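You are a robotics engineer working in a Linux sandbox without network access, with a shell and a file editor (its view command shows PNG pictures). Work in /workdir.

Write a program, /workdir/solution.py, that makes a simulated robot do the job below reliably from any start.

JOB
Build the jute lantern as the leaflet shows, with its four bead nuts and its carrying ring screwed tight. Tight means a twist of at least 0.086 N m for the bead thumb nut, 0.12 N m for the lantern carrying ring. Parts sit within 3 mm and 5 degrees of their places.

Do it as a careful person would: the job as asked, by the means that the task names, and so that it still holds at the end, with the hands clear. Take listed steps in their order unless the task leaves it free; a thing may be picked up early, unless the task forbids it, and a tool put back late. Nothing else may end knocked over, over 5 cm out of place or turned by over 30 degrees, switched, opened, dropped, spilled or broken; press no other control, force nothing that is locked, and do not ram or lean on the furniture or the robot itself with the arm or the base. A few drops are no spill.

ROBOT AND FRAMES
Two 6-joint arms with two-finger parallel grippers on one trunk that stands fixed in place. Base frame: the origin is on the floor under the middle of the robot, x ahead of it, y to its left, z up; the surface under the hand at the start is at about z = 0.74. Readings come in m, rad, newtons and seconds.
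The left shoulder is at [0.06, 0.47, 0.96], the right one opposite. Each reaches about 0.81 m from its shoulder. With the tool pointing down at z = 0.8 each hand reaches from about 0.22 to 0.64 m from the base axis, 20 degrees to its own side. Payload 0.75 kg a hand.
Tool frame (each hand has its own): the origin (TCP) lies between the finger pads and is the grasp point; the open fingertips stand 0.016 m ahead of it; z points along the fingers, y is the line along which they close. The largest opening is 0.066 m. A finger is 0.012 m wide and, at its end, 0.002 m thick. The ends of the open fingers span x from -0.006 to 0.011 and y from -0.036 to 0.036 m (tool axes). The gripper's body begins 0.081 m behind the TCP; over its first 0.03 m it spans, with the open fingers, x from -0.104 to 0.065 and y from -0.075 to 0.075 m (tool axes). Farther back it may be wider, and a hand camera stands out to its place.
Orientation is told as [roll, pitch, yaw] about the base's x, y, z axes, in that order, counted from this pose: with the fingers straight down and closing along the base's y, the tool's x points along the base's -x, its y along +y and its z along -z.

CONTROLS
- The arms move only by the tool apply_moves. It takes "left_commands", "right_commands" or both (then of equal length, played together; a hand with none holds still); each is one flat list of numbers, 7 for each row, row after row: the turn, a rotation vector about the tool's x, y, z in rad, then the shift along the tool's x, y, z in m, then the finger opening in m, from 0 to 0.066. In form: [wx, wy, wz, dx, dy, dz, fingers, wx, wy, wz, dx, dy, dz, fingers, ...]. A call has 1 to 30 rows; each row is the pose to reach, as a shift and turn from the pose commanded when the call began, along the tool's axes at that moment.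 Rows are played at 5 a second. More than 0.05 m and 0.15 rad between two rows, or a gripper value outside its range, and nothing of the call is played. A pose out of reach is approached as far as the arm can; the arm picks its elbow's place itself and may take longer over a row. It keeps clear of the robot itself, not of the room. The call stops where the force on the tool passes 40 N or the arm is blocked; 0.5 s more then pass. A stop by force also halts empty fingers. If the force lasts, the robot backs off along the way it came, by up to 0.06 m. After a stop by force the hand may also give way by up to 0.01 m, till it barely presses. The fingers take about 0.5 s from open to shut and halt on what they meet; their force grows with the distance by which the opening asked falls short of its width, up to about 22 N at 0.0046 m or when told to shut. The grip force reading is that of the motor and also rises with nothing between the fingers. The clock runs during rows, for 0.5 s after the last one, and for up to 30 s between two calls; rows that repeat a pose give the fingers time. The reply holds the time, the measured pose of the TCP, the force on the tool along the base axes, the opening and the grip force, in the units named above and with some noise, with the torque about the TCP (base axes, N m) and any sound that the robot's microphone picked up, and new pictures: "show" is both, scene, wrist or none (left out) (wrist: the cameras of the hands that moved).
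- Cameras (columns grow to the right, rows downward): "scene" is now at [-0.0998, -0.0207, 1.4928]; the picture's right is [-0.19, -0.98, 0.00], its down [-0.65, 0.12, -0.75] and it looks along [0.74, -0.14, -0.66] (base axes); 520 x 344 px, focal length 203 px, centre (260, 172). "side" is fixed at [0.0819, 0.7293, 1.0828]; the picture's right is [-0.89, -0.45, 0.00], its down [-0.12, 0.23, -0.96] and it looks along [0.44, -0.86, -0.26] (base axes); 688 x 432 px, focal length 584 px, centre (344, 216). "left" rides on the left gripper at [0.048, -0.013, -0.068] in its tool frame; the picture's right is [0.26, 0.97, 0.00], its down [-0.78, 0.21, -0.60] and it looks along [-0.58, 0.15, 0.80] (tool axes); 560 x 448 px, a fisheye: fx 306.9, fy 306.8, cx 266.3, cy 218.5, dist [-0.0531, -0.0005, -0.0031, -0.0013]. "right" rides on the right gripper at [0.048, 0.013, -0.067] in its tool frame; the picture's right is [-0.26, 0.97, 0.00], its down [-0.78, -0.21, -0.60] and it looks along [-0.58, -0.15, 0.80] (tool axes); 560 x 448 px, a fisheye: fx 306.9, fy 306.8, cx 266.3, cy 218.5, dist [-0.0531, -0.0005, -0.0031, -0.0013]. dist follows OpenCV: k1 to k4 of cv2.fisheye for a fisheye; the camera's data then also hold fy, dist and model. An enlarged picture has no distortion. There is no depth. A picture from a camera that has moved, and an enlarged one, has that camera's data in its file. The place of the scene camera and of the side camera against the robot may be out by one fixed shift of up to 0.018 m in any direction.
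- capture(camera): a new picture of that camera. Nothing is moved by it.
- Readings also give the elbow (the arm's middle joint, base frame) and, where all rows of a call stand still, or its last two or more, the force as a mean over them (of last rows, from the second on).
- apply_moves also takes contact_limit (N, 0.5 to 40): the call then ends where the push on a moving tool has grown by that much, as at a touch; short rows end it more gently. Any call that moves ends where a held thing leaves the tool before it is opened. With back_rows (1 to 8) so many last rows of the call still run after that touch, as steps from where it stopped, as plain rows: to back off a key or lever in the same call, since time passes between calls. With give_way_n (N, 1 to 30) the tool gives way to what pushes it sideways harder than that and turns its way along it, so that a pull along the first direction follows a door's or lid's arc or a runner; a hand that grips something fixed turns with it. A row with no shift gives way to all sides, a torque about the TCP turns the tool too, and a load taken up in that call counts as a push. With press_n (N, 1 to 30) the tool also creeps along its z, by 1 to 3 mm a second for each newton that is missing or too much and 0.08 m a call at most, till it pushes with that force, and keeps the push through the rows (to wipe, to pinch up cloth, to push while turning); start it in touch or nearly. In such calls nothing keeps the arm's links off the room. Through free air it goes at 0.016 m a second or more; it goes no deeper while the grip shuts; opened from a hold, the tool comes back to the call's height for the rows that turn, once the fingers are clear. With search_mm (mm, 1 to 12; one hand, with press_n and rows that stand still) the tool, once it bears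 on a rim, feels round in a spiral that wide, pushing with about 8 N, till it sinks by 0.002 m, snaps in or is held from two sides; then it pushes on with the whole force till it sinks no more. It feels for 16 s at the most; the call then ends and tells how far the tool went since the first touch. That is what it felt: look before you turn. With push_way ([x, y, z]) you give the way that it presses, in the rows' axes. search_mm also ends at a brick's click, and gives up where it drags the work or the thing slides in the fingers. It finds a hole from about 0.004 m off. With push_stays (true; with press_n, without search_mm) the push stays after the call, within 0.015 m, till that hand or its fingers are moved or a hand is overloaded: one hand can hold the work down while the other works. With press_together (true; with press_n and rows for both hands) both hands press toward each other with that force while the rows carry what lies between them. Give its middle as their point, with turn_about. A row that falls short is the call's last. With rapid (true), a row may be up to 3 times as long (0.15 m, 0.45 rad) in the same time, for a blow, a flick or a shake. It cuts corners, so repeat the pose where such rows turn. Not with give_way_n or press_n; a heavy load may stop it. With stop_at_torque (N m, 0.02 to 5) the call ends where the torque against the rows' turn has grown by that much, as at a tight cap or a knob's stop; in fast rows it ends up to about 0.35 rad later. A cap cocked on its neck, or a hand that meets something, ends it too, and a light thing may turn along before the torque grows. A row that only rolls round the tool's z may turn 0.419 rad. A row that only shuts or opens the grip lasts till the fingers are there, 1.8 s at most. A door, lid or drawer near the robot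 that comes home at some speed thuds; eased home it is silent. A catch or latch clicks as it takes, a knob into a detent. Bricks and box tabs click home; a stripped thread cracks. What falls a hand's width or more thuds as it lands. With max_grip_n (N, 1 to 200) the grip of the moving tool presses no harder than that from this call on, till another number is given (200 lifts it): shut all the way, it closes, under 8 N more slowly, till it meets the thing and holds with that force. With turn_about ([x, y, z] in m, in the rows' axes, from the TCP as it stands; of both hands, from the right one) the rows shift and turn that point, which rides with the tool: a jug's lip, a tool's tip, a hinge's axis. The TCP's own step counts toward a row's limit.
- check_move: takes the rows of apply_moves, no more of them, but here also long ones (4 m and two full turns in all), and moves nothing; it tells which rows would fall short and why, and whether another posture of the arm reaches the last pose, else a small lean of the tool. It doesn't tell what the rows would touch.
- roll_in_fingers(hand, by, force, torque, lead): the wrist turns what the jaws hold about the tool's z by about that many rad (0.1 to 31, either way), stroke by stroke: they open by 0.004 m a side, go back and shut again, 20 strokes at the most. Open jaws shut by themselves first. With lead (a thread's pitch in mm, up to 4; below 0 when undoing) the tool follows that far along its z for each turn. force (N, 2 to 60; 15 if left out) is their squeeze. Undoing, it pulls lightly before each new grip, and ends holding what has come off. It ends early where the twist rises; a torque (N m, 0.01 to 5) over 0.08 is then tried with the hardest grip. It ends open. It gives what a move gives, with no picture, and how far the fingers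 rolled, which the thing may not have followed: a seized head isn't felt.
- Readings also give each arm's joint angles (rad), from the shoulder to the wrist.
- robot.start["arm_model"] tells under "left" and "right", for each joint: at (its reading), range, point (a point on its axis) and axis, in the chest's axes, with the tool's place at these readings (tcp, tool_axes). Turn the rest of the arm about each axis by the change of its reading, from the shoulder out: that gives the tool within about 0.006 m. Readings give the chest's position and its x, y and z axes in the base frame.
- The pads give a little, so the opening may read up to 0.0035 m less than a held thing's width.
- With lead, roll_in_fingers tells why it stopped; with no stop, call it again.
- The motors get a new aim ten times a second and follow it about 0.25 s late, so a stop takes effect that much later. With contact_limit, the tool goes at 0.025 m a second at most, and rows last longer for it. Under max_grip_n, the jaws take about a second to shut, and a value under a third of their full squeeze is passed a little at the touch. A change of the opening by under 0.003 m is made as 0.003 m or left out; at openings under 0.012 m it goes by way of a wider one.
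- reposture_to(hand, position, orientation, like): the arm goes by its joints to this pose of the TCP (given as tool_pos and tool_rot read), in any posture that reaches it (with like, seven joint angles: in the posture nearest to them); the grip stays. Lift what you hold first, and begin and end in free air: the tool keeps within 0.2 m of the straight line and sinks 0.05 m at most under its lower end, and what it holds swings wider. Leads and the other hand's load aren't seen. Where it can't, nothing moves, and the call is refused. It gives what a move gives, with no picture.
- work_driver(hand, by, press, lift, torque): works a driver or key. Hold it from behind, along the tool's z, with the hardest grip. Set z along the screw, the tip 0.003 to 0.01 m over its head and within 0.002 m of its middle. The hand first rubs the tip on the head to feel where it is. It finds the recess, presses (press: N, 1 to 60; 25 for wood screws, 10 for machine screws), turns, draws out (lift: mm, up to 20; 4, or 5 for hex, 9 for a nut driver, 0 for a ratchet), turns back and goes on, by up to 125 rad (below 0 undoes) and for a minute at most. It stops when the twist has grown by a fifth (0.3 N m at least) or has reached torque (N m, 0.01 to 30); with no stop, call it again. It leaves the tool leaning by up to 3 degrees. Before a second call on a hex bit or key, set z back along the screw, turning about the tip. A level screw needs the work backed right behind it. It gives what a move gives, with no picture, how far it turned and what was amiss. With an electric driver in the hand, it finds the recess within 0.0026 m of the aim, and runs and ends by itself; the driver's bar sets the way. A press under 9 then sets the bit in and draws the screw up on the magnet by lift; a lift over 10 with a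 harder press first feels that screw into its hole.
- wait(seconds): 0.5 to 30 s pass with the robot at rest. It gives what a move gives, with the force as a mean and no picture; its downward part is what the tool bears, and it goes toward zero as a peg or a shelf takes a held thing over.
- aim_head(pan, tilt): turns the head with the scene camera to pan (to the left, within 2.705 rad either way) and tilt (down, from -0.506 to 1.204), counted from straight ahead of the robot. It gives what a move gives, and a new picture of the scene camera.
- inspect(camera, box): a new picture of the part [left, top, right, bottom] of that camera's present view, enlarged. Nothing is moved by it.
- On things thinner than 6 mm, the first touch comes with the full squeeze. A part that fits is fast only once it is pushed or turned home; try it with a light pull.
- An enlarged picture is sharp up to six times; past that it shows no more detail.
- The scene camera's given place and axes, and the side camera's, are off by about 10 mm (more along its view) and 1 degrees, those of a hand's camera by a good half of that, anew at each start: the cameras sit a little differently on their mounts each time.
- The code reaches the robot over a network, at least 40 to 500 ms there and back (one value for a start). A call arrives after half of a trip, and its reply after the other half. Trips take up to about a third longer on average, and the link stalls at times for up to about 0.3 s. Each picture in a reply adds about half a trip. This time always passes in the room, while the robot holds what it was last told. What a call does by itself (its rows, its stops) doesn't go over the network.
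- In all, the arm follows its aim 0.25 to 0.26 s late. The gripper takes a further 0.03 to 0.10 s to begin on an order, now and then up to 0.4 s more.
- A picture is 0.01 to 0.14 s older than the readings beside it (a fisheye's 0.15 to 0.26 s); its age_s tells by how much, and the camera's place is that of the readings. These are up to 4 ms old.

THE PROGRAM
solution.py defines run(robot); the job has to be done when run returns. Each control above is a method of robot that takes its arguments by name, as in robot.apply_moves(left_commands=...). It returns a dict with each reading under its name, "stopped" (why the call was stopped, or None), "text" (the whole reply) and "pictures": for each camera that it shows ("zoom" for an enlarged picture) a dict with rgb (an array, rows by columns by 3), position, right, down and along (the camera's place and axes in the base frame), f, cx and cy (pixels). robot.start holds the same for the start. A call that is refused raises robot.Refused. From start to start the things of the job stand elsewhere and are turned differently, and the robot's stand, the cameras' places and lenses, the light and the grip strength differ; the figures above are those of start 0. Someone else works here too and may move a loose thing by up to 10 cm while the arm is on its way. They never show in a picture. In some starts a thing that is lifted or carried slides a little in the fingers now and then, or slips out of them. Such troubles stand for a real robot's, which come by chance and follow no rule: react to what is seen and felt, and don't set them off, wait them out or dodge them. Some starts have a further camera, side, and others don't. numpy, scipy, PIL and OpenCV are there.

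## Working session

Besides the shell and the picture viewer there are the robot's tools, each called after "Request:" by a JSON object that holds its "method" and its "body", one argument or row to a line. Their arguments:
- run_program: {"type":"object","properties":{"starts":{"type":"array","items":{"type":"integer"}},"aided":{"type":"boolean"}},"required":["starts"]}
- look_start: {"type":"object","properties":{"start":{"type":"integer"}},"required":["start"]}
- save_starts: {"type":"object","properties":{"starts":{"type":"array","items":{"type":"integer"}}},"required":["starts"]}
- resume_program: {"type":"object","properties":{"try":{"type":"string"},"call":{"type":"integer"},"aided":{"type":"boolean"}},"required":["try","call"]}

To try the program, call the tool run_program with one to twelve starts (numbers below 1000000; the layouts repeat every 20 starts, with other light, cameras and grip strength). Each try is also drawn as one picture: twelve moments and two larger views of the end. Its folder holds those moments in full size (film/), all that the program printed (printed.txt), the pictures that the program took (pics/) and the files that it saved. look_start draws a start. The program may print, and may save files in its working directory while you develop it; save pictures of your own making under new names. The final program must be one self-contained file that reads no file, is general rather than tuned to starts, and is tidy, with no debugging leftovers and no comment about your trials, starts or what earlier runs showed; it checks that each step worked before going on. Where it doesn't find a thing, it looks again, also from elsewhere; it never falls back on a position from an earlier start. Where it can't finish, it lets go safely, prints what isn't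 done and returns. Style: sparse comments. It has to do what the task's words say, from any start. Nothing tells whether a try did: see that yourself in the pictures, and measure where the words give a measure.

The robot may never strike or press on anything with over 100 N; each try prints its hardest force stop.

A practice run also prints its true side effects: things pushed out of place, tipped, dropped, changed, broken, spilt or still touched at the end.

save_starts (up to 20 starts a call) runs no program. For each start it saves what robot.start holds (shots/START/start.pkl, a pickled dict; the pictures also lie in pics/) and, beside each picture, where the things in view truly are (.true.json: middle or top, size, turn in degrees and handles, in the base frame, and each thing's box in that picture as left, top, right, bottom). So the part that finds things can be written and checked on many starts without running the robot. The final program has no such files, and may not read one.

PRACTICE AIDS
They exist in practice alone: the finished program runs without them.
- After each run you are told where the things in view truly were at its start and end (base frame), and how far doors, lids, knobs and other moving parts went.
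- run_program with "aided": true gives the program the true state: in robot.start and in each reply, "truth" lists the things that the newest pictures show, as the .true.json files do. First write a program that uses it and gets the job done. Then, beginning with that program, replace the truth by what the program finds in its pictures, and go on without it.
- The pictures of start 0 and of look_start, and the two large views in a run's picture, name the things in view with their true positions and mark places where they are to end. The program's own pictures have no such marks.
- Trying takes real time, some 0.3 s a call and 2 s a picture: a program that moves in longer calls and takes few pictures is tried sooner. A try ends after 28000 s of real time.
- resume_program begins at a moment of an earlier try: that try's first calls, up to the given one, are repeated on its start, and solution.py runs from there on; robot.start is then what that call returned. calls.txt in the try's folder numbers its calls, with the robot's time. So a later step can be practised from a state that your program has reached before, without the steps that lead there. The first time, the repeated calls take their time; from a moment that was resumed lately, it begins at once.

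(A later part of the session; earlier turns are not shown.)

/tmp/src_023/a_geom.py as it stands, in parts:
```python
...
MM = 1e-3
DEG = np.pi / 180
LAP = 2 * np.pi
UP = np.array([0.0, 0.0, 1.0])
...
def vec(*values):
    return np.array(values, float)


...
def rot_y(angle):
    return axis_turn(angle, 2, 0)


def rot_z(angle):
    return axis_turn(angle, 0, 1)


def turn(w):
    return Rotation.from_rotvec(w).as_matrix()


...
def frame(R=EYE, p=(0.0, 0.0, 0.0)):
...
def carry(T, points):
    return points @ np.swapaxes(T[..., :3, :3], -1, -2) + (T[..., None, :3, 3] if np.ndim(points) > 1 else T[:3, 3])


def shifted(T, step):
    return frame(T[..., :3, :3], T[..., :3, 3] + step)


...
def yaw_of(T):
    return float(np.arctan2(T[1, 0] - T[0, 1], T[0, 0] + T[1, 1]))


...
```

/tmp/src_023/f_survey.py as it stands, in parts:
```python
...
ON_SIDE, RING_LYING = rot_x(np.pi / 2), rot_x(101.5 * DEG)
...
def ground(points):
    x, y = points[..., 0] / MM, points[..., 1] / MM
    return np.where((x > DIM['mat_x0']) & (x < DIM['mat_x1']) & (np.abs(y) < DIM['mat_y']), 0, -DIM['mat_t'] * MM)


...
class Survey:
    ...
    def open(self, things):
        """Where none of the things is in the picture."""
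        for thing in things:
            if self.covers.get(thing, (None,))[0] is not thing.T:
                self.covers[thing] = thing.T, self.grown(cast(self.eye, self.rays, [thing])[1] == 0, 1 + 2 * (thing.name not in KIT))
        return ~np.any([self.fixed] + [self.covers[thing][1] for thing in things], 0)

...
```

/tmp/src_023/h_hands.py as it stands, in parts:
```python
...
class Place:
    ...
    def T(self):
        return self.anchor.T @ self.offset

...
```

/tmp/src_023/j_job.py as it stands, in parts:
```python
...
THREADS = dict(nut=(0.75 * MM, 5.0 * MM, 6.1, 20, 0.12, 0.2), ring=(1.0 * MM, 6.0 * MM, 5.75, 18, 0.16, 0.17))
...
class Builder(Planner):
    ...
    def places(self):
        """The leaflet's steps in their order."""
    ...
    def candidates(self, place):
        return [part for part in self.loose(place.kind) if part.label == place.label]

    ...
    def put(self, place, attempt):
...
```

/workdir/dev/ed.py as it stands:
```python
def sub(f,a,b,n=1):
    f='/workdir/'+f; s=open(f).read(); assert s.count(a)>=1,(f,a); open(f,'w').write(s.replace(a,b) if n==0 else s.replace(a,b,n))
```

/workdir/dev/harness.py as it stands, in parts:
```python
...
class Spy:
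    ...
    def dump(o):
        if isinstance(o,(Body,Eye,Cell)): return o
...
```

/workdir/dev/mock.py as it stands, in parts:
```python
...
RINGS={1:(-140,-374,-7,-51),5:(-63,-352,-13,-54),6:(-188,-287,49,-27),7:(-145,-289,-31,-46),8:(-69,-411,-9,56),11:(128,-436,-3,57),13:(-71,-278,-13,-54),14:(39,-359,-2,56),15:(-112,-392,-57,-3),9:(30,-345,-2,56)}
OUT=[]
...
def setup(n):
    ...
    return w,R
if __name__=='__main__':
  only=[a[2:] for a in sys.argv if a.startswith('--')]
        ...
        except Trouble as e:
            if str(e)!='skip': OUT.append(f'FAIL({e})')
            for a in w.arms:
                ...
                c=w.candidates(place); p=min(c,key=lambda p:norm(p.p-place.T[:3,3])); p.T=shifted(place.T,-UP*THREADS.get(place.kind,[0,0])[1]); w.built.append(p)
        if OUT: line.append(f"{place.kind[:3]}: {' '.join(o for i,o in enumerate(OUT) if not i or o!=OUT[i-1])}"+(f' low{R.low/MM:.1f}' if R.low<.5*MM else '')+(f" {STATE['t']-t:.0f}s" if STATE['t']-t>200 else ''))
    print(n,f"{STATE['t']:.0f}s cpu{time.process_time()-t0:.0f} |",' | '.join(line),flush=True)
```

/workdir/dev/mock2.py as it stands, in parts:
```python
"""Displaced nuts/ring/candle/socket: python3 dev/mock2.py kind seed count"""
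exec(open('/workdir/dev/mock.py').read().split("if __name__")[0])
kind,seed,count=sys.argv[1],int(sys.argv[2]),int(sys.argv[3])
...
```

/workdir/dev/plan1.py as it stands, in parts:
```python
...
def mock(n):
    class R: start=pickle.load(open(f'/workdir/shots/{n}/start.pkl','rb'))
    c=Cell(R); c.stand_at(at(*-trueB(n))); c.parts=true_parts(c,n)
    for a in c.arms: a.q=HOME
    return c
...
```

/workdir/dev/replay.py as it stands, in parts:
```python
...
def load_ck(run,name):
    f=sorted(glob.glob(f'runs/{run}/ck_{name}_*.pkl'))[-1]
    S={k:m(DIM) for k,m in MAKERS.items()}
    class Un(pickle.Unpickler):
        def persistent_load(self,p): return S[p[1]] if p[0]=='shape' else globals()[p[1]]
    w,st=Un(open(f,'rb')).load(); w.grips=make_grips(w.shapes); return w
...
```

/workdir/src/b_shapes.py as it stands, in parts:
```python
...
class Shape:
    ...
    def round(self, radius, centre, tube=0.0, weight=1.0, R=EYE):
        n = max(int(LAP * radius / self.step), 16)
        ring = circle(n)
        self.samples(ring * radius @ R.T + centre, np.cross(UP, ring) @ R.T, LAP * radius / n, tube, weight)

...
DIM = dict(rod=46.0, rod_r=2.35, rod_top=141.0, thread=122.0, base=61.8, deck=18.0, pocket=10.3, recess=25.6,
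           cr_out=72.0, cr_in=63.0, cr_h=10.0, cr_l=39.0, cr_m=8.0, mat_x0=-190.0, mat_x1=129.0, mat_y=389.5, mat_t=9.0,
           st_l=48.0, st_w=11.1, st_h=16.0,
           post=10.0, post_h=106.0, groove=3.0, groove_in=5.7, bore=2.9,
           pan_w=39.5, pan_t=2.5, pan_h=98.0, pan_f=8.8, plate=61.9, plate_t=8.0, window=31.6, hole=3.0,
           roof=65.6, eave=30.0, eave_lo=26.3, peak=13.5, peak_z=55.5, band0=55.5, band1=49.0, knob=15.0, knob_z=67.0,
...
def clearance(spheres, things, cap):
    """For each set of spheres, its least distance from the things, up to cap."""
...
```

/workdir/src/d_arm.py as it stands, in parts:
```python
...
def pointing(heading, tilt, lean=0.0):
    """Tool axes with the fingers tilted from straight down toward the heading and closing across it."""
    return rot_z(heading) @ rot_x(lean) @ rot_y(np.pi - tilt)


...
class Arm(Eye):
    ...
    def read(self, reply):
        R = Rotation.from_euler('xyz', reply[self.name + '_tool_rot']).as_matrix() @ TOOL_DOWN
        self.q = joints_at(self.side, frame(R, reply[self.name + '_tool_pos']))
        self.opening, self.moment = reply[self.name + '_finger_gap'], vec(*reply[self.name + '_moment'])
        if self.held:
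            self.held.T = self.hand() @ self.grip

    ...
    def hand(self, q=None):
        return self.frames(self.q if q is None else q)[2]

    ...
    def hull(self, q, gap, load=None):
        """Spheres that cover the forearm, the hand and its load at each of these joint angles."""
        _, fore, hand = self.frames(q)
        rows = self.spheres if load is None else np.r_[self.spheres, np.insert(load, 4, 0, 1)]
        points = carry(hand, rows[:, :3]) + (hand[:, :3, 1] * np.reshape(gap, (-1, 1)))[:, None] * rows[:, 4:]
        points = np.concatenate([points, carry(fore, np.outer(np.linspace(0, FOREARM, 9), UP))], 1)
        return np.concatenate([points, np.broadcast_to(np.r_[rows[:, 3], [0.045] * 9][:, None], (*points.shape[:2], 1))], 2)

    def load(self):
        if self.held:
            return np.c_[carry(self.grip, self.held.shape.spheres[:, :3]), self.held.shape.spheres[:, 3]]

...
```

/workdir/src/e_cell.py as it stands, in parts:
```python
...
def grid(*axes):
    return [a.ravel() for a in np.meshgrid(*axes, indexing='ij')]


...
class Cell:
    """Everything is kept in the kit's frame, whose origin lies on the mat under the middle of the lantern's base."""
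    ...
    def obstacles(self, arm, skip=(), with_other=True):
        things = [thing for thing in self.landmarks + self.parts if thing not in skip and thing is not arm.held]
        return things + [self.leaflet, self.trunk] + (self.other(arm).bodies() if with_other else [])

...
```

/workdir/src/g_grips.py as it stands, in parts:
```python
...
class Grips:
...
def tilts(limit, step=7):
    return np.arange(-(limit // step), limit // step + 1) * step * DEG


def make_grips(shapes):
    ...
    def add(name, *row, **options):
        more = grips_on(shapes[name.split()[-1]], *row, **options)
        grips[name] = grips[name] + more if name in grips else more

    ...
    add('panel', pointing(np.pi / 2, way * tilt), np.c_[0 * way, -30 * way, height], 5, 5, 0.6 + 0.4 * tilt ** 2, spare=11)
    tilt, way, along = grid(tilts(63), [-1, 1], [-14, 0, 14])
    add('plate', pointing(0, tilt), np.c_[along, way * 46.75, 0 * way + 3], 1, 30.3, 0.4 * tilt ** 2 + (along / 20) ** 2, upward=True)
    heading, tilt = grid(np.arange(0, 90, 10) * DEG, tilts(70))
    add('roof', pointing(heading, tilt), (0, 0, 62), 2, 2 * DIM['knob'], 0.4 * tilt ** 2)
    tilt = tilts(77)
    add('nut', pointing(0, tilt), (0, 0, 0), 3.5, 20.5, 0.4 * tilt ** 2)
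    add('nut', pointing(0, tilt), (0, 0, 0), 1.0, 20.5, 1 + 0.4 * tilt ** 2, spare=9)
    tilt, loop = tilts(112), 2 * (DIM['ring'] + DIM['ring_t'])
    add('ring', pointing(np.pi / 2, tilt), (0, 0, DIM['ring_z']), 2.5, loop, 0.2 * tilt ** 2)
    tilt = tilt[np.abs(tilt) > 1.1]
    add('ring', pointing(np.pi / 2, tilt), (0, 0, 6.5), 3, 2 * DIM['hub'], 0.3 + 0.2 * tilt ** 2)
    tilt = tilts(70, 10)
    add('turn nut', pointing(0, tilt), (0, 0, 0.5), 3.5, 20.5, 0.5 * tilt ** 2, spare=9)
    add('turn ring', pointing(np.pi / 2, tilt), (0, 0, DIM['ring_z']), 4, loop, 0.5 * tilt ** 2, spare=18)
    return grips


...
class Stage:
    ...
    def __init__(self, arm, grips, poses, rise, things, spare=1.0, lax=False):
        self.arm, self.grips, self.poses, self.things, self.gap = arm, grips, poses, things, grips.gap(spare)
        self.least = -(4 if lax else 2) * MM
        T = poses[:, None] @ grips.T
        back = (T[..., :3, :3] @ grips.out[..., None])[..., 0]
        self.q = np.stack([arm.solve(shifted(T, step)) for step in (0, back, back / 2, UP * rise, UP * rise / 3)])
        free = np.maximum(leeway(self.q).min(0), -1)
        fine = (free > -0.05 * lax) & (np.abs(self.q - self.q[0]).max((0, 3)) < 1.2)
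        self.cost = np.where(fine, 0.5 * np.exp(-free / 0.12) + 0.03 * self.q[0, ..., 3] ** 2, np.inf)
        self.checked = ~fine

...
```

```bash
cd /workdir && cat src/e_cell.py && cat src/f_survey.py
```

```text
# ---------------------------------------------------------------- the workplace: routes and looks

HOME = vec(0.1, -0.6, 1.95, 0, 1.6, 0)


def grid(*axes):
    return [a.ravel() for a in np.meshgrid(*axes, indexing='ij')]


def found_share(result):
    return sum(share * count for share, count in result) / max(sum(count for _, count in result), 1)


class Cell:
    """Everything is kept in the kit's frame, whose origin lies on the mat under the middle of the lantern's base."""

    def __init__(self, robot):
        self.robot, self.head = robot, Head(robot)
        self.arms = [Arm(robot, 'right'), Arm(robot, 'left')]
        self.shapes = {name: make(DIM) for name, make in MAKERS.items()}
        self.bench = Body('bench', frame(), self.shapes['bench'])
        self.base = Body('base', frame(), self.shapes['base'], spread(0.01, 0.2, 0.3, 0.02))
        self.landmarks, self.parts, self.built = [self.bench, self.base], [], self.base.riders
        self.leaflet = Body('leaflet', at(0.16, 0, 0), make_leaflet())
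        self.trunk = Body('trunk', frame(), make_blocks([((-300, -620, 0), (185, 620, 845)), ((-200, -120, 0), (20, 120, 1600))]))

    def stand_at(self, T):
        """Sets where the robot's own frame lies, as far as the head camera tells."""
        self.trunk.T = T
        for arm in self.arms:
            arm.footing = T
            arm.calibrate()

    def other(self, arm):
        return self.arms[1 - self.arms.index(arm)]

    def things(self):
        return self.landmarks + self.parts + [self.leaflet] + self.arms[0].bodies() + self.arms[1].bodies()

    def obstacles(self, arm, skip=(), with_other=True):
        things = [thing for thing in self.landmarks + self.parts if thing not in skip and thing is not arm.held]
        return things + [self.leaflet, self.trunk] + (self.other(arm).bodies() if with_other else [])

    def route(self, arm, goal, gap, wide):
        """A joint path that keeps clear of all things, timed by how much room it has; None if there is none."""
        def away(q):
            return norm((q[:, None] - ends) * LEVERS, axis=2)

        def room(q):
            widest = gaps + (gaps.max() - gaps) * np.clip(away(q) / 0.03 - 1, 0, 1)
            return clearance(arm.hull(q, widest.min(1), load), things, 0.045)

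        def spare(q):
            return room(q) - np.minimum(tight - 0.3 * np.abs(tight) - MM + 7 * wide * away(q), wide).min(1)

        ends, gaps = np.array([arm.q, goal]), np.maximum(vec(arm.gap, gap), arm.opening if arm.held else 0)
        load, things = arm.load(), self.obstacles(arm)
        tight, random = room(ends), np.random.default_rng(1)
        nodes = [ends, [HOME]]
        for q, T in zip(ends, arm.hand(ends)):
            back, up = grid([0, 0.04, 0.09, 0.15], [0, 0.03, 0.07, 0.13, 0.2])
            nodes.append(arm.solve(shifted(T, np.outer(up, UP) - np.outer(back, T[:3, 2])))[1:])
            lift, fold = grid([0.07, 0.15, 0.3], [0, 0.2, 0.5])
            nodes.append(q + np.outer(lift, [0, -1, 0, 0, 0.7, 0]) + np.outer(fold, [0, -0.7, 1, 0, -0.3, 0]))
        nodes = np.concatenate(nodes)
        pairs, mix = nodes[random.integers(len(nodes), size=(2, 50))], random.random((50, 6))
        nodes = np.r_[nodes, pairs[0] * mix + pairs[1] * (1 - mix) + random.normal(size=(50, 6)) * 0.1]
        nodes = np.r_[ends, nodes[2:][leeway(nodes[2:]) > 0]]
        nodes = nodes[np.r_[True, True, spare(nodes[2:]) > 0]]
        cost, checked = norm((nodes[:, None] - nodes) * LEVERS, axis=2) + 0.03, set()
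        while len(checked) < 500:
            far, before = dijkstra(cost, indices=0, return_predecessors=True)
            if not np.isfinite(far[1]):
                break
            way = [1]
            while way[0]:
                way.insert(0, before[way[0]])
            for edge in zip(way, way[1:]):
                if edge not in checked:
                    checked.add(edge)
                    if spare(resampled(nodes[list(edge)], 0.015)).min() < 0:
                        cost[edge] = cost[edge[::-1]] = np.inf
                        cost[edge, :] += 0.004
                        break
            else:
                path = resampled(nodes[way], 0.01)
                left = np.linspace(0.01 * len(path), 0, len(path))
                pace = np.clip(np.minimum(0.9 * room(path), 0.012 + 0.5 * left), 0.008, 0.04)
                times = np.r_[0, np.cumsum(norm(np.diff(path, axis=0) * LEVERS, axis=1) / pace[1:])]
                marks = np.linspace(0, times[-1], int(times[-1]) + 2)[1:]
                return np.stack([np.interp(marks, times, column) for column in path.T], 1)

    def travel(self, arm, goal, gap=None, rest=3):
        """Goes there by a free way, and changes the opening once the fingers are in the clear."""
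        gap = arm.gap if gap is None else gap
        for wide in (0.022, 0.011, 0.005):
            path = self.route(arm, goal, gap, wide)
            if path is not None:
                gone = norm((path - arm.q) * LEVERS, axis=1)
                return arm.play(path, rest=rest, gap=np.where(np.maximum.accumulate(gone) < min(0.06, gone[-1] / 2), arm.gap, gap))
        raise Trouble(f'the {arm.name} arm finds no free way')

    def park(self, arm):
        if np.abs(arm.q - HOME).max() > 0.1:
            self.travel(arm, HOME, rest=0)

    def in_sight(self, eye, points, things):
        """The share of the points that nothing hides from there."""
        distance = norm(points - eye, axis=1)
        return np.mean(cast(eye, unit(points - eye), things)[0] > distance)

    def viewpoint(self, arm, target, radius, wish, skip=(), near=0.14, also=()):
        """Joint angles from which the hand's camera sees the target, and also these sets of points.

        wish rates heading, elevation and distance.
        """
        heading, rise, far = grid(np.arange(-180, 180, 15) * DEG, vec(12, 22, 34, 47, 60, 72) * DEG, near + vec(0, 0.05, 0.11, 0.18, 0.27, 0.38))
        R = pointing(heading, np.pi / 2 - rise - 0.9)
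        eyes = target - far[:, None] * np.c_[np.cos(heading) * np.cos(rise), np.sin(heading) * np.cos(rise), -np.sin(rise)]
        q = arm.solve(frame(R, eyes - R @ arm.mount.p))
        cost = wish(heading, rise, far) + 0.5 * norm((q - arm.q) * LEVERS, axis=1) + np.where(leeway(q) > 0.03, 0, np.inf)
        best = np.argsort(cost)[:min(np.isfinite(cost).sum(), 120)]
        if len(best):
            best = best[clearance(arm.hull(q[best], arm.opening, arm.load()), self.obstacles(arm), 0.04) > 0.03][:40]
        sights, things = [target + radius * np.r_[circle(8), [UP]], *also], self.obstacles(arm, skip)
        cost = [cost[k] - 2 * sum(self.in_sight(eyes[k], points, things) for points in sights) for k in best]
        return q[best[np.argmin(cost)]] if len(best) else None

    def lock_on(self, view):
        """Finds a camera's pose from a rough guess, trying other guesses until the picture agrees."""
        camera, random, trials = view.camera, np.random.default_rng(2), []
        guess, cov = camera.T, camera.cov
        for n in range(14):
            camera.T, camera.cov = nudged(guess, random.multivariate_normal(np.zeros(6), cov) * (n > 0)), 2 * cov
            result = fit([view], self.things(), [camera], self.landmarks + self.parts, starts=64, rounds=6)
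            trials.append((found_share(result.values()), camera.T, camera.cov))
            if trials[-1][0] > 0.55:
                break
        share, T, sure = max(trials, key=first)
        note('LOCK', camera.name, len(trials), share)
        camera.T, camera.cov = (T, 9 * sure + spread(0.15, 0.15, 0.8, 0.8)) if share > 0.42 else (guess, cov)
        return share > 0.42

    def look(self, eyes, subjects=(), spots=(), starts=12):
        """Measures the cameras' and the subjects' poses; returns how much of each subject's outline was found.

        The built parts help to place the base, except for a nut in the hand: they have play on the rods that it has to meet.
        """
        things, views, cameras, locked = self.things(), [], [eye.camera() for eye in eyes], True
        for eye, camera in zip(eyes, cameras):
            if eye is not self.head:
                views.append(eye.whole(camera))
                if np.trace(camera.cov[3:, 3:]) > (4 * MM) ** 2:
                    locked &= self.lock_on(views[-1])
            for point, radius in spots:
                views += eye.close_up(camera, point, radius)
        self.base.cov = self.base.cov + spread(0.005, 0.02, 0.04, 0.01)
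        threading = any(arm.held and arm.held.name == 'nut' for arm in self.arms) and len(eyes) > 1
        known = self.landmarks + [part for part in self.built if part not in subjects and not threading]
        result = fit(views, things, [*cameras, self.base, *subjects], [*known, *subjects], starts=starts)
        self.views, self.quality = views, found_share([result[thing] for thing in known]) * locked
        if self.quality > 0.3:
            for eye, camera in zip(eyes, cameras):
                eye.saw(camera)
        for arm in self.arms:
            if arm.held in subjects:
                arm.take(arm.held)
        return [result[subject] for subject in subjects]

    def jostled(self):
        """The base has some play in its cradle, and may have used it; it lies flat unless it is clearly tipped."""
        if lean_of(self.base.T) < 1.2 * DEG:
            move = at(*self.base.p[:2], 0, yaw_of(self.base.T)) @ inv(self.base.T)
            for body in [self.base, *self.built]:
                body.T = move @ body.T
        self.base.cov = spread(0.02, 0.5, 0.7, 0.04)

    def find_base(self):
        self.base.cov = spread(1.5, 1.5, 2.5, 1.5)
        self.look([self.head], spots=[(0.06 * UP, 0.12)], starts=48)
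        self.jostled()

    def find_mount(self, arm):
        """Places the hand's camera against the fingers that it sees."""
        fingers = [Body('finger', at(0, way * arm.opening / 2, 0), shape) for way, shape in zip((1, -1), arm.shapes)]
        trial = Body(arm.name, arm.mount.T, cov=arm.mount.cov)
        result = fit([arm.whole(trial)], fingers, [trial], starts=64, rounds=6)
        if found_share(result.values()) > 0.6:
            arm.mount.T, arm.mount.cov = trial.T, 4 * trial.cov + spread(0.1, 0.1, 0.2, 0.2)
            arm.calibrate()
        return found_share(result.values())

# ---------------------------------------------------------------- what lies on the bench

KIT = dict(panel=4, plate=1, roof=1, post=4, socket=1, candle=1, nut=4, ring=1)
# The range of brightness, red-green and yellow-blue in which each surface shows; other surfaces may look like anything.
RANGES = dict(wood=[(-0.6, -0.03, 0.0), (1, 0.24, 0.47)], jute=[(-0.7, 0.03, 0.1), (0.4, 0.25, 0.35)],
              cord=[(-1.3, 0.1, 0.2), (0.3, 0.36, 0.55)],
              walnut=[(-3, 0.12, 0.12), (-0.45, 0.42, 0.5)], hollow=[(-3, 0.05, 0.05), (-0.6, 0.5, 0.5)],
              red=[(-3, 0.55, 0.2), (1, 2, 2)], wax=[(-0.75, -0.1, -0.03), (1, 0.12, 0.2)],
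              brass=[(-3, -0.2, 0.45), (1, 0.5, 2)], steel=[(-3, -0.3, 0.5), (1, 0.5, 2)])


def yawed(R, span, step):
    return list(rot_z(np.arange(0, span, step) * DEG) @ R)


ON_SIDE, RING_LYING = rot_x(np.pi / 2), rot_x(101.5 * DEG)
POSTURES = dict(panel=[yawed(EYE, 180, 15)], plate=[yawed(EYE, 90, 10)], roof=[yawed(EYE, 90, 10)], socket=[[EYE]], nut=[[EYE]],
                post=[yawed(EYE, 90, 30), yawed(ON_SIDE, 180, 9)], candle=[[EYE], yawed(ON_SIDE, 360, 20)],
                ring=[yawed(RING_LYING, 360, 20)])
ASPECTS = dict(post=yawed(EYE, 360, 30), ring=RING_LYING.T @ yawed(RING_LYING, 360, 24),
               nut=[EYE] + yawed(rot_x(np.pi / 4), 360, 60) + yawed(ON_SIDE, 180, 30))


def ground(points):
    x, y = points[..., 0] / MM, points[..., 1] / MM
    return np.where((x > DIM['mat_x0']) & (x < DIM['mat_x1']) & (np.abs(y) < DIM['mat_y']), 0, -DIM['mat_t'] * MM)


def resting(shape, R, middle):
    """The pose in which the shape, turned by R, rests on the bench with its middle over this point."""
    T = frame(R, middle - R @ shape.middle)
    corners = carry(T, shape.corners)
    return shifted(T, UP * (ground(0.5 * (corners + middle)) - corners[:, 2]).max())


def local_mean(values, weights, width):
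    sums = np.dstack([values * weights, weights]).astype(np.float32)
    sums = cv2.blur(cv2.blur(sums, (width, width)), (width, width))
    return sums[..., :-1] / (sums[..., -1:] + 1e-4)


class Survey:
    """One view at half size: where it shows something that is neither mat nor table, and what that looks like."""

    def __init__(self, view, bench, things):
        self.view, self.eye = view, view.camera.p
        self.size = tuple(view.lens.size.astype(int)[::-1] // 2)
        pixels = 2 * np.c_[tuple(grid(*map(range, self.size)))][:, ::-1] + 0.5
        self.rays = view.rays(pixels)
        depth, _, paint, rise = cast(self.eye, self.rays, [bench])
        mat, table = ((view.lens.shows(pixels) & (paint == PAINT[name]) & (rise > least)).reshape(self.size)
                      for name, least in (('mat', -1), ('table', 0.5)))
        self.fixed, self.covers = self.grown(~(mat | table)), {}
        self.grain = (2 * depth / view.lens.f[0]).reshape(self.size)
        fine = tones(view.level(1))
        tone = self.halved(fine)
        teal = np.clip((tone[..., 1:] @ vec(-0.88, -0.47) - 0.06) / 0.13, 0, 1)
        fringe = cv2.dilate((fine[..., 1] < -0.04).astype(np.uint8), np.ones((5, 5), np.uint8))
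        weights = plain = (table & self.open(things) & (teal < 0.5))[..., None]
        for _ in range(3):
            usual = local_mean(tone, weights, int(np.clip(0.04 / np.median(self.grain), 9, 60)))
            weights = plain * np.exp(-np.sum(((tone - usual) / [0.12, 0.06, 0.06]) ** 2, -1, keepdims=True))
        odd = np.sum(((fine - cv2.resize(usual, fine.shape[1::-1])) * [1, 2, 2]) ** 2, -1)
        rough = (fine[..., 0] - cv2.GaussianBlur(fine[..., 0], (0, 0), 2.0)) ** 2
        odd, rough = (np.sqrt(cv2.GaussianBlur(self.halved(values * (1 - fringe)), (0, 0), 0.7)) for values in (odd, rough))
        brown = self.grown(table) & (tone[..., 1:].max(-1) < 0.5)
        self.thing = np.where(brown, np.clip((odd - 0.08) / 0.12, 0, 1), 1) * (1 - teal)
        self.signs = np.repeat(self.thing[None], len(PAINT), 0)
        for name, (low, high) in RANGES.items():
            beyond = np.maximum(np.maximum(low - tone, tone - high), 0) / [0.25, 0.07, 0.08]
            self.signs[PAINT[name]] *= np.exp(-np.sum(beyond ** 2, -1))
        self.signs[PAINT['cord']] *= np.where(brown, np.clip(rough / 0.06, 0.2, 1), 1)

    def halved(self, picture):
        return cv2.resize(picture.astype(np.float32), self.size[::-1], interpolation=cv2.INTER_AREA)

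    def grown(self, mask, by=1):
        return cv2.dilate(mask.reshape(self.size).astype(np.uint8), np.ones((2 * by + 1, 2 * by + 1), np.uint8)) > 0

    def open(self, things):
        """Where none of the things is in the picture."""
        for thing in things:
            if self.covers.get(thing, (None,))[0] is not thing.T:
                self.covers[thing] = thing.T, self.grown(cast(self.eye, self.rays, [thing])[1] == 0, 1 + 2 * (thing.name not in KIT))
        return ~np.any([self.fixed] + [self.covers[thing][1] for thing in things], 0)

    def cell(self, point):
        return (self.view.project(point)[0, ::-1] - 0.5) / 2

    def match(self, body, free, reach=0):
        """Slides the body's likeness over the picture; returns the best rating, its shift, the share shown and the share filled."""
        middle = carry(body.T, body.shape.middle)
        radius = body.shape.radius / norm(middle - self.eye) * self.view.lens.f[0] / 2
        step = max(int(radius / 10), 1)
        marks = np.arange(-int(1.3 * radius / step) - 2, int(1.3 * radius / step) + 3) * step
        cells = np.c_[tuple(grid(marks, marks))] + np.round(self.cell(middle)).astype(int)
        _, owner, paint, _ = cast(self.eye, self.view.rays(2 * cells[:, ::-1] + 0.5), [body])
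        inside = owner == 0
        used = cv2.dilate(inside.reshape(len(marks), -1).astype(np.uint8), np.ones((5, 5), np.uint8)).ravel() > 0
        cells, inside, paint = cells[used], inside[used], paint[used]
        if not inside.any():
            return 0, vec(0, 0), 0, 0
        marks = np.arange(-int(reach * radius / step), int(reach * radius / step) + 1) * step
        shifts = np.c_[tuple(grid(marks, marks))]
        row, column = (np.clip(cells[:, k] + shifts[:, k:k + 1], 0, self.size[k] - 1) for k in (0, 1))
        shown = free[row, column]

        def mean(values, where):
            return np.sum(values * shown * where, 1) / (np.sum(shown * where, 1) + 1e-3)

        share, thing = shown[:, inside].mean(1), self.thing[row, column]
        rating = np.sqrt(share) * mean(self.signs[paint, row, column], inside) * (1 - 0.6 * mean(thing, ~inside))
        k = rating.argmax()
        return rating[k], shifts[k], share[k], mean(thing, inside)[k]

    def bare(self, points, things):
        """Which of the points show as plain mat or table."""
        plain = ~self.grown(~self.open(things) | (self.thing > 0.5))
        row, column = np.clip(self.view.project(points)[:, ::-1] / 2, 0, np.subtract(self.size, 1)).astype(int).T
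        return plain[row, column]

    def search(self, kind, shape, things):
        """For each likely spot, the best rated pose that a part of this kind has there in each posture."""
        free = self.open(things)
        paints = np.intersect1d(np.concatenate([solid[1] for solid in shape.solids]), [PAINT[name] for name in RANGES])
        width = int(max(1.2 * shape.radius / np.median(self.grain[free] if free.any() else self.grain), 2)) | 1
        signs = cv2.blur(self.signs[paints].max(0) * free, (width, width))
        for _ in range(5):
            if signs.max() < 0.12:
                break
            peak = np.array(np.unravel_index(signs.argmax(), self.size))
            cv2.circle(signs, peak[::-1].tolist(), width, 0, -1)
            yield [max((self.tried(Body(kind, self.under(shape, R, peak), shape), free) for R in posture), key=first)
                   for posture in POSTURES[kind]]

    def tried(self, body, free):
        rating, shift, *_ = self.match(body, free, 0.8)
        return rating, self.under(body.shape, body.T[:3, :3], self.cell(carry(body.T, body.shape.middle)) + shift)

    def under(self, shape, R, cell):
        """The resting pose whose middle shows in that cell."""
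        T = resting(shape, R, 0 * UP)
        for _ in range(2):
            T = resting(shape, R, self.view.on_level(2 * cell[::-1] + 0.5, carry(T, shape.middle)[2])[0])
        return T
```

```bash
cd /workdir
cat > /tmp/e1.py <<'EOF'
exec(open('/workdir/dev/ed.py').read())
sub('src/g_grips.py', """    tilt, loop = tilts(112), 2 * (DIM['ring'] + DIM['ring_t'])
    add('ring', pointing(np.pi / 2, tilt), (0, 0, DIM['ring_z']), 2.5, loop, 0.2 * tilt ** 2)
    tilt = tilt[np.abs(tilt) > 1.1]
    add('ring', pointing(np.pi / 2, tilt), (0, 0, 6.5), 3, 2 * DIM['hub'], 0.3 + 0.2 * tilt ** 2)
""", """    loop = 2 * (DIM['ring'] + DIM['ring_t'])
    length = DIM['ring_z'] + loop / 2
    tilt, skew = grid(tilts(154), tilts(44, 22))
    add('ring', rot_y(skew) @ pointing(np.pi / 2, tilt), (0, 0, DIM['ring_z']), 2.5, loop, 0.2 * tilt ** 2 + 1.5 * np.abs(skew))
    tilt, heading = grid(tilts(147)[np.abs(tilts(147)) > 1.1], np.pi / 2 + tilts(20, 10))
    add('ring', pointing(heading, tilt), (0, 0, 6.5), 3, 2 * DIM['hub'], 0.3 + 0.2 * tilt ** 2 + np.abs(np.cos(heading)))
    add('ring', rot_y(np.pi / 2) @ pointing(np.pi / 2, tilts(154)), (0, 0, length / 2), 2.5, length, 1.5)
""")
sub('src/g_grips.py', "free > -0.05 * lax", "free > -0.035 * lax")
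EOF
python3 /tmp/e1.py
cat > dev/sweep_ring.py <<'EOF'
"""Rings at any heading, resting over the mat's edge too: python3 dev/sweep_ring.py seed count [layouts]"""
exec(open('/workdir/dev/mock.py').read().split("if __name__")[0])
from scipy.optimize import minimize
RINGS.update({2:(142,-363,44,-35),17:(145,-352,-26,50),12:(173,-339,-41,-39),3:(13,-415,22,53),4:(-161,-272,0,-56),16:(-108,-347,48,-29)})
seed,count=int(sys.argv[1]),int(sys.argv[2]); LAY=[int(a) for a in sys.argv[3:] if a.isdigit()] or list(range(20))
def settle(sh,R,m):
    com=vec(0,0,.018)
    def pose(x):
        Rr=turn([*x,0])@R; T=frame(Rr,m-Rr@sh.middle); c=carry(T,sh.corners); return shifted(T,UP*(ground(c)-c[:,2]).max())
    g=np.c_[tuple(grid(*[np.arange(-.4,.41,.04)]*2))]
    x=min(g,key=lambda x:carry(pose(x),com)[2]); x=minimize(lambda x:carry(pose(x),com)[2],x,method='Nelder-Mead').x
    return pose(x)
for i in range(seed,seed+count):
    rng=np.random.default_rng(i); n=LAY[i%len(LAY)]; w,R=setup(n); t0=time.process_time()
    if n in (2,17,11,12):
        import glob
        f={2:122,17:137,11:131,12:132}[n]
        w.leaflet.T=pickle.load(open('/workdir/dev/leaflets.pkl','rb'))[n]
    for place in w.places():
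        if place.kind=='ring': break
        c=w.candidates(place); p=c[0]; p.T=shifted(place.T,-UP*THREADS.get(place.kind,[0,0])[1]); w.built.append(p)
    p=w.candidates(place)[0]; T=p.T
    for k in range(10000):
        a=rng.random()*LAP; d=rng.uniform(0,.1 if 'far' in sys.argv else .03)*vec(np.cos(a),np.sin(a),0); m=carry(T,p.shape.middle)+d
        yaw=rng.random()*LAP
        if m[0]<-.2: continue
        p.T=settle(p.shape,rot_z(yaw)@RING_LYING,m)
        pts=carry(p.T,p.shape.corners); pts[:,2]=np.maximum(pts[:,2],.003)
        if clearance(np.c_[pts,0*pts[:,0]][None],[t for t in w.landmarks+w.parts+[w.leaflet] if t is not p],.01)[0]>.002: break
    R.place=place; OUT.clear(); R.low=1; where=m/MM; head=np.arctan2(p.T[1,2],p.T[0,2])/DEG; roll=np.arcsin(p.T[2,0])/DEG
    pick=w.pick
    def pick2(arm,part,grip,T,rise): OUT.append(f'[w{grip.width/MM:.0f} skew{np.arcsin(abs(grip.T[2,1]))/DEG:.0f}]'); pick(arm,part,grip,T,rise)
    pick2.__name__='pick'; w.pick=pick2
    try: w.put(place,1)
    except Trouble as e: OUT.append(f'FAIL({e})')
    print(i,n,where[:2].round(),f'head{head:.0f} roll{roll:.0f}',' '.join(OUT),f'low{R.low/MM:.1f}'*int(R.low<.5*MM),f'cpu{time.process_time()-t0:.0f}',flush=True)
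EOF
cat > /tmp/lf.py <<'EOF'
exec(open('/workdir/dev/replay.py').read())
import glob
d={}
for r in sorted(glob.glob('/workdir/runs/023_start*')):
    n=int(r.split('start')[1]); w=load_ck(r.split('/')[-1],'16'); d[n%20]=w.leaflet.T; print(n,w.leaflet.p.round(3),round(yaw_of(w.leaflet.T)/DEG))
pickle.dump(d,open('/workdir/dev/leaflets.pkl','wb'))
EOF
export OPENBLAS_NUM_THREADS=1; python3 /tmp/lf.py; (timeout 500 python3 dev/sweep_ring.py 0 20 2 > /tmp/a.txt &  timeout 500 python3 dev/sweep_ring.py 100 20 17 12 > /tmp/b.txt; wait); cat /tmp/a.txt /tmp/b.txt
```

```text
121 [ 0.19 -0.04  0.  ] 2
122 [0.18 0.07 0.  ] 0
123 [0.2  0.02 0.  ] -9
124 [ 0.17 -0.    0.  ] -1
125 [0.18 0.07 0.  ] -3
127 [0.14 0.07 0.  ] 0
128 [0.21 0.07 0.  ] -9
131 [ 0.19 -0.05  0.  ] 0
132 [ 0.21 -0.09  0.  ] 8
134 [ 0.19 -0.01  0.  ] -1
136 [ 0.19 -0.09  0.  ] 2
137 [0.2 0.  0. ] 6
0 2 [ 161. -389.] head-76 roll-4 picR6.3 [w24 skew0] setR4.6 picL1.3 [w40 skew0] insL0.7  cpu11
1 2 [ 138. -385.] head-40 roll-7 picR4.6 [w24 skew0] setR4.1 picL1.3 [w40 skew0] insL0.7  cpu9
2 2 [ 166. -374.] head-157 roll-2 picR1.1 [w24 skew0] insR0.8  cpu1
3 2 [ 173. -379.] head-162 roll-3 picR1.2 [w24 skew0] insR0.8  cpu1
4 2 [ 181. -388.] head-98 roll5 picR3.9 [w24 skew0] insR1.6  cpu1
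5 2 [ 175. -405.] head94 roll-5 picR4.0 [w24 skew0] insR1.6  cpu1
6 2 [ 157. -385.] head44 roll3 picR5.4 [w24 skew0] setR4.5 picL1.3 [w40 skew0] insL0.7  cpu12
7 2 [ 148. -402.] head-172 roll-4 picR1.0 [w24 skew0] insR0.8  cpu1
8 2 [ 153. -356.] head26 roll4 picR4.3 [w24 skew0] setR4.0 FAIL(the right arm finds no free way)  cpu34
9 2 [ 172. -389.] head128 roll3 picR2.3 [w24 skew0] insR1.2  cpu0
10 2 [ 173. -384.] head-151 roll3 picR1.2 [w24 skew0] insR0.8  cpu1
11 2 [ 177. -372.] head127 roll3 picR2.4 [w24 skew0] insR1.1  cpu1
12 2 [ 166. -354.] head-21 roll2 picR5.4 [w24 skew0] setR4.6 picL1.7 [w24 skew0] insL1.5  cpu11
13 2 [ 183. -402.] head-159 roll-2 picR1.5 [w24 skew0] insR0.9  cpu0
14 2 [ 172. -392.] head164 roll3 picR1.4 [w24 skew0] insR0.9  cpu0
15 2 [ 158. -405.] head35 roll3 picR4.3 [w24 skew0] setR4.0 FAIL(the right arm finds no free way)  cpu34
16 2 [ 155. -388.] head-58 roll-11 picR8.7 [w40 skew22] setR6.1 picL1.3 [w40 skew0] insL0.7 low-1.8 cpu12
17 2 [ 169. -387.] head110 roll-3 picR3.3 [w24 skew0] insR1.6  cpu2
18 2 [ 149. -370.] head9 roll-7 picR4.3 [w24 skew0] setR4.1 FAIL(the right arm finds no free way)  cpu26
19 2 [ 142. -369.] head6 roll-7 picR4.3 [w24 skew0] setR4.0 picL1.3 [w40 skew0] insL0.7  cpu22
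100 17 [ 140. -340.] head12 roll-7 picR3.8 [w24 skew0] setR3.7 picL1.2 [w40 skew0] insL0.8  cpu11
101 12 [ 160. -364.] head-168 roll-4 picR0.9 [w24 skew0] insR0.8  cpu1
102 17 [ 140. -309.] head-154 roll-6 picR1.0 [w24 skew0] insR0.7  cpu1
103 12 [ 148. -354.] head-22 roll7 picR3.8 [w24 skew0] setR3.6 FAIL(the right arm finds no free way)  cpu27
104 17 [ 142. -342.] head-10 roll7 picR2.7 [w24 skew0] insR1.6  cpu5
105 12 [ 131. -383.] head-58 roll-7 picR2.4 [w24 skew0] insR1.4  cpu1
106 17 [ 132. -324.] head-51 roll-15 picR1.9 [w24 skew0] insR1.3  cpu1
107 12 [ 142. -372.] head94 roll18 picR2.1 [w24 skew0] insR1.3  cpu1
108 17 [ 142. -339.] head-50 roll-7 picR1.7 [w24 skew0] insR1.4  cpu1
109 12 [ 126. -367.] head-180 roll-0 picR0.9 [w24 skew0] insR0.8  cpu1
110 17 [ 144. -331.] head169 roll27 picR1.4 [w24 skew0] insR1.1  cpu1
111 12 [ 153. -356.] head91 roll-6 picR2.5 [w24 skew0] insR1.2  cpu1
112 17 [ 149. -307.] head-163 roll-3 picR1.0 [w24 skew0] insR0.7  cpu1
113 12 [ 154. -359.] head-39 roll-5 picR3.9 [w24 skew0] setR3.6 FAIL(the right arm finds no free way)  cpu26
114 17 [ 130. -328.] head74 roll27 picR3.2 [w24 skew0] insR2.9  cpu7
115 12 [ 145. -378.] head108 roll15 picR1.4 [w24 skew0] insR1.1  cpu1
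116 17 [ 143. -301.] head-109 roll-22 picR1.8 [w24 skew0] insR1.0  cpu1
117 12 [ 154. -364.] head128 roll3 picR1.1 [w24 skew0] insR0.8  cpu1
118 17 [ 156. -336.] head11 roll5 picR2.5 [w40 skew22] insR1.9  cpu6
119 12 [ 171. -367.] head-156 roll-2 picR0.9 [w24 skew0] insR0.8  cpu1
```

```bash
cd /workdir && export OPENBLAS_NUM_THREADS=1; cat > /tmp/t2.py <<'EOF'
import sys
src=open('/workdir/dev/sweep_ring.py').read()
src=src.replace("for i in range(seed","""_tr=Cell.travel
def travel(self,arm,goal,gap=None,rest=3):
    try: return _tr(self,arm,goal,gap,rest)
    except Trouble:
        print('from',arm.q.round(2),'to',goal.round(2), arm.hand(goal)[:3,3].round(3), arm.hand(goal)[:3,2].round(2))
        for t in self.obstacles(arm):
            c=clearance(arm.hull(np.array([arm.q,goal]),arm.opening,arm.load()),[t],.045)
            if c.min()<.045: print(t.name,(c/MM).round(1))
        raise
Cell.travel=travel
for i in range(seed""")
exec(src)
EOF
(python3 /tmp/t2.py 8 1 2 > /tmp/a.txt & python3 /tmp/t2.py 103 1 12 > /tmp/b.txt; wait); cat /tmp/a.txt /tmp/b.txt
```

```text
from [0.03 1.   0.83 0.19 1.08 2.69] to [ 1.12  1.02  0.87 -0.43  1.1  -1.85] [-0.16  0.09  0.04] [ 0.41  0.   -0.91]
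bench [20.8  9.1]
8 2 [ 153. -356.] head26 roll4 picR4.3 [w24 skew0] setR4.0 FAIL(the right arm finds no free way)  cpu37
from [ 0.09  0.97  0.84  0.14  1.34 -2.65] to [ 1.12  0.99  0.87 -0.18  1.21 -1.96] [-0.16  0.09  0.04] [ 0.18 -0.   -0.98]
bench [17.5  9.1]
roof [45.  41.6]
trunk [45.  28.1]
103 12 [ 148. -354.] head-22 roll7 picR3.8 [w24 skew0] setR3.6 FAIL(the right arm finds no free way)  cpu29
```

```bash
cd /workdir && export OPENBLAS_NUM_THREADS=1; python3 - <<'EOF'
exec(open('/workdir/dev/ed.py').read())
sub('src/e_cell.py', "cost[edge, :] += 0.004", "cost[edge, :] += 0.001 * len(checked)")
EOF
(timeout 550 python3 dev/sweep_ring.py 0 40 2 > /tmp/a.txt &  timeout 550 python3 dev/sweep_ring.py 200 60 far > /tmp/b.txt; wait); cat /tmp/a.txt | grep set; cat /tmp/b.txt
```

```text
0 2 [ 161. -389.] head-76 roll-4 picR6.3 [w24 skew0] setR4.6 picL1.3 [w40 skew0] insL0.7  cpu8
1 2 [ 138. -385.] head-40 roll-7 picR4.6 [w24 skew0] setR4.1 picL1.3 [w40 skew0] insL0.7  cpu8
6 2 [ 157. -385.] head44 roll3 picR5.4 [w24 skew0] setR4.5 picL1.3 [w40 skew0] insL0.7  cpu11
8 2 [ 153. -356.] head26 roll4 picR4.3 [w24 skew0] setR4.0 picL1.3 [w40 skew0] insL0.7  cpu10
12 2 [ 166. -354.] head-21 roll2 picR5.4 [w24 skew0] setR4.6 picL1.7 [w24 skew0] insL1.5  cpu10
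15 2 [ 158. -405.] head35 roll3 picR4.3 [w24 skew0] setR4.0 picL1.3 [w40 skew0] insL0.7  cpu10
16 2 [ 155. -388.] head-58 roll-11 picR8.7 [w40 skew22] setR6.1 picL1.3 [w40 skew0] insL0.7 low-1.8 cpu9
18 2 [ 149. -370.] head9 roll-7 picR4.3 [w24 skew0] setR4.1 picL1.3 [w40 skew0] insL0.7  cpu9
19 2 [ 142. -369.] head6 roll-7 picR4.3 [w24 skew0] setR4.0 picL1.3 [w40 skew0] insL0.7  cpu9
20 2 [ 164. -369.] head-45 roll3 picR6.8 [w24 skew0] setR5.0 picL1.3 [w40 skew0] insL0.7  cpu8
22 2 [ 163. -378.] head-57 roll3 picR8.9 [w24 skew0] setR4.1 picL1.3 [w40 skew0] insL0.7 low-0.8 cpu8
23 2 [ 160. -401.] head-44 roll-3 picR4.9 [w24 skew0] setR4.0 picL1.3 [w40 skew0] insL0.7  cpu8
25 2 [ 167. -383.] head-11 roll4 picR4.3 [w24 skew0] setR4.0 picL1.3 [w40 skew0] insL0.7  cpu8
26 2 [ 160. -382.] head-66 roll-2 picR7.8 [w40 skew22] setR6.1 picL1.3 [w40 skew0] insL0.7 low-1.7 cpu9
27 2 [ 164. -391.] head-46 roll3 picR6.6 [w40 skew0] setR4.5 picL1.3 [w40 skew0] insL0.7 low0.1 cpu10
30 2 [ 168. -370.] head-56 roll3 picR5.7 [w24 skew0] setR4.1 picL1.3 [w40 skew0] insL0.7  cpu9
32 2 [ 176. -368.] head45 roll-3 picR4.5 [w24 skew0] setR4.0 picL1.3 [w40 skew0] insL0.7  cpu11
34 2 [ 193. -382.] head-1 roll6 picR4.4 [w24 skew0] setR4.0 picL1.3 [w40 skew0] insL0.7  cpu10
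39 2 [ 150. -383.] head-40 roll4 picR4.7 [w24 skew0] setR4.0 picL1.3 [w40 skew0] insL0.7  cpu9
200 0 [-184. -458.] head-80 roll-4 picR0.9 [w24 skew0] insR0.7  cpu0
201 1 [ -91. -408.] head85 roll-9 picR1.0 [w24 skew0] insR0.9  cpu1
202 2 [ 141. -346.] head-157 roll-9 picR1.0 [w40 skew0] insR0.3  cpu0
203 3 [  32. -420.] head-55 roll16 picR1.0 [w24 skew0] insR0.8  cpu1
204 4 [-161. -302.] head-17 roll3 picR0.8 [w24 skew0] insR0.7  cpu0
205 5 [ -55. -344.] head-42 roll-3 picR0.9 [w24 skew0] insR0.7  cpu1
206 6 [-135. -332.] head-90 roll7 picR1.0 [w24 skew0] insR0.7  cpu1
207 7 [-171. -266.] head-133 roll-3 picR0.9 [w24 skew0] insR0.7  cpu1
208 8 [-162. -407.] head-166 roll-4 picR1.6 [w24 skew0] insR1.0  cpu1
209 9 [  16. -257.] head158 roll2 picR0.9 [w24 skew0] insR0.7  cpu1
210 10 [-156. -472.] head59 roll-3 picR0.9 [w24 skew0] insR0.7  cpu1
211 11 [ 106. -430.] head-90 roll7 picR1.0 [w24 skew0] insR0.7  cpu1
212 12 [ 124. -374.] head84 roll7 picR2.2 [w24 skew0] insR1.0  cpu1
213 13 [-120. -366.] head55 roll-3 picR0.9 [w24 skew0] insR0.7  cpu1
214 14 [  40. -328.] head74 roll3 picR1.1 [w24 skew0] insR0.9  cpu1
215 15 [-139. -396.] head-90 roll7 picR1.1 [w24 skew0] insR0.8  cpu0
216 16 [-136. -401.] head-99 roll7 picR1.0 [w24 skew0] insR0.8  cpu0
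217 17 [ 176. -380.] head174 roll5 picR0.9 [w24 skew0] insR0.7  cpu1
218 18 [ -84. -401.] head-165 roll-11 picR0.9 [w24 skew0] insR0.7  cpu1
219 19 [  18. -341.] head-158 roll-2 picR1.0 [w24 skew0] insR0.8  cpu1
220 0 [-130. -417.] head-129 roll-5 picR1.0 [w24 skew0] insR0.7  cpu1
221 1 [-169. -398.] head-127 roll-7 picR1.1 [w24 skew0] insR0.8  cpu1
222 2 [ 116. -333.] head170 roll-0 picR1.6 [w24 skew0] insR0.8  cpu1
223 3 [  56. -413.] head152 roll-3 picR1.2 [w24 skew0] insR0.9  cpu2
224 4 [-185. -310.] head126 roll-18 picR1.8 [w24 skew0] insR1.7  cpu3
225 5 [-105. -408.] head-88 roll7 picR1.0 [w24 skew0] insR0.8  cpu1
226 6 [-194. -364.] head-99 roll30 picR1.2 [w24 skew0] insR1.1  cpu0
227 7 [ -71. -282.] head-46 roll-3 picR0.9 [w24 skew0] insR0.7  cpu1
228 8 [ -98. -418.] head89 roll-7 picR1.0 [w24 skew0] insR0.7  cpu1
229 9 [   9. -255.] head50 roll-3 picR0.9 [w24 skew0] insR0.7  cpu1
230 10 [ -93. -402.] head-124 roll-8 picR1.0 [w24 skew0] insR0.9  cpu1
231 11 [  43. -430.] head-35 roll-3 picR1.0 [w24 skew0] insR0.8  cpu1
232 12 [ 146. -324.] head7 roll-7 picR3.8 [w24 skew0] setR3.7 picL1.2 [w40 skew0] insL0.8  cpu12
233 13 [ -92. -303.] head174 roll5 picR1.2 [w24 skew0] insR1.0  cpu1
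234 14 [  23. -280.] head-178 roll-6 picR1.2 [w24 skew0] insR1.0  cpu1
235 15 [-150. -394.] head-64 roll7 picR1.0 [w24 skew0] insR0.8  cpu1
236 16 [ -66. -391.] head-123 roll-13 picR1.8 [w40 skew0] insR0.8  cpu1
237 17 [ 151. -404.] head-63 roll-13 picR1.7 [w24 skew0] insR1.1  cpu1
238 18 [-164. -422.] head163 roll3 picR1.6 [w24 skew0] insR1.1  cpu1
239 19 [ -47. -266.] head-1 roll-7 picR1.0 [w24 skew0] insR0.7  cpu1
240 0 [-145. -406.] head-1 roll13 picR1.4 [w24 skew0] insR0.8  cpu0
241 1 [-138. -370.] head177 roll6 picR1.2 [w24 skew0] insR0.8  cpu1
242 2 [ 241. -337.] head60 roll-3 NoneNoneinf FAIL(no hand can bring the ring to its place)  cpu0
243 3 [  51. -399.] head30 roll16 picR1.7 [w24 skew0] insR1.0  cpu1
244 4 [-124. -279.] head33 roll3 picR0.8 [w24 skew0] insR0.7  cpu1
245 5 [-110. -357.] head-48 roll3 picR0.9 [w24 skew0] insR0.7  cpu1
246 6 [-161. -270.] head-169 roll-4 picR1.4 [w24 skew0] insR0.9  cpu1
247 7 [-159. -389.] head126 roll-1 picR1.6 [w24 skew0] insR0.7  cpu1
248 8 [-115. -440.] head-75 roll-3 picR0.9 [w24 skew0] insR0.7  cpu1
249 9 [ 122. -345.] head-115 roll-11 picR1.0 [w24 skew0] insR0.7  cpu2
250 10 [-126. -342.] head-62 roll3 picR0.8 [w24 skew0] insR0.7  cpu0
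251 11 [  42. -433.] head-10 roll4 picR1.0 [w24 skew0] insR0.8  cpu1
252 12 [ 152. -383.] head-69 roll-3 picR4.4 [w40 skew44] insR2.5 low0.1 cpu7
253 13 [ -80. -245.] head-60 roll3 picR0.9 [w24 skew0] insR0.7  cpu1
254 14 [  39. -337.] head-67 roll-2 picR0.9 [w24 skew0] insR0.7  cpu1
255 15 [-126. -438.] head-171 roll-4 picR1.2 [w24 skew0] insR0.7  cpu1
256 16 [-102. -460.] head-91 roll6 picR1.0 [w24 skew0] insR0.7  cpu0
257 17 [ 129. -409.] head108 roll-3 picR0.9 [w24 skew0] insR0.7  cpu1
258 18 [-195. -323.] head180 roll-7 picR3.7 [w24 skew0] setR3.6 picL1.1 [w40 skew0] insL0.4  cpu10
259 19 [  27. -328.] head-180 roll7 picR1.1 [w24 skew0] insR0.8  cpu1
```

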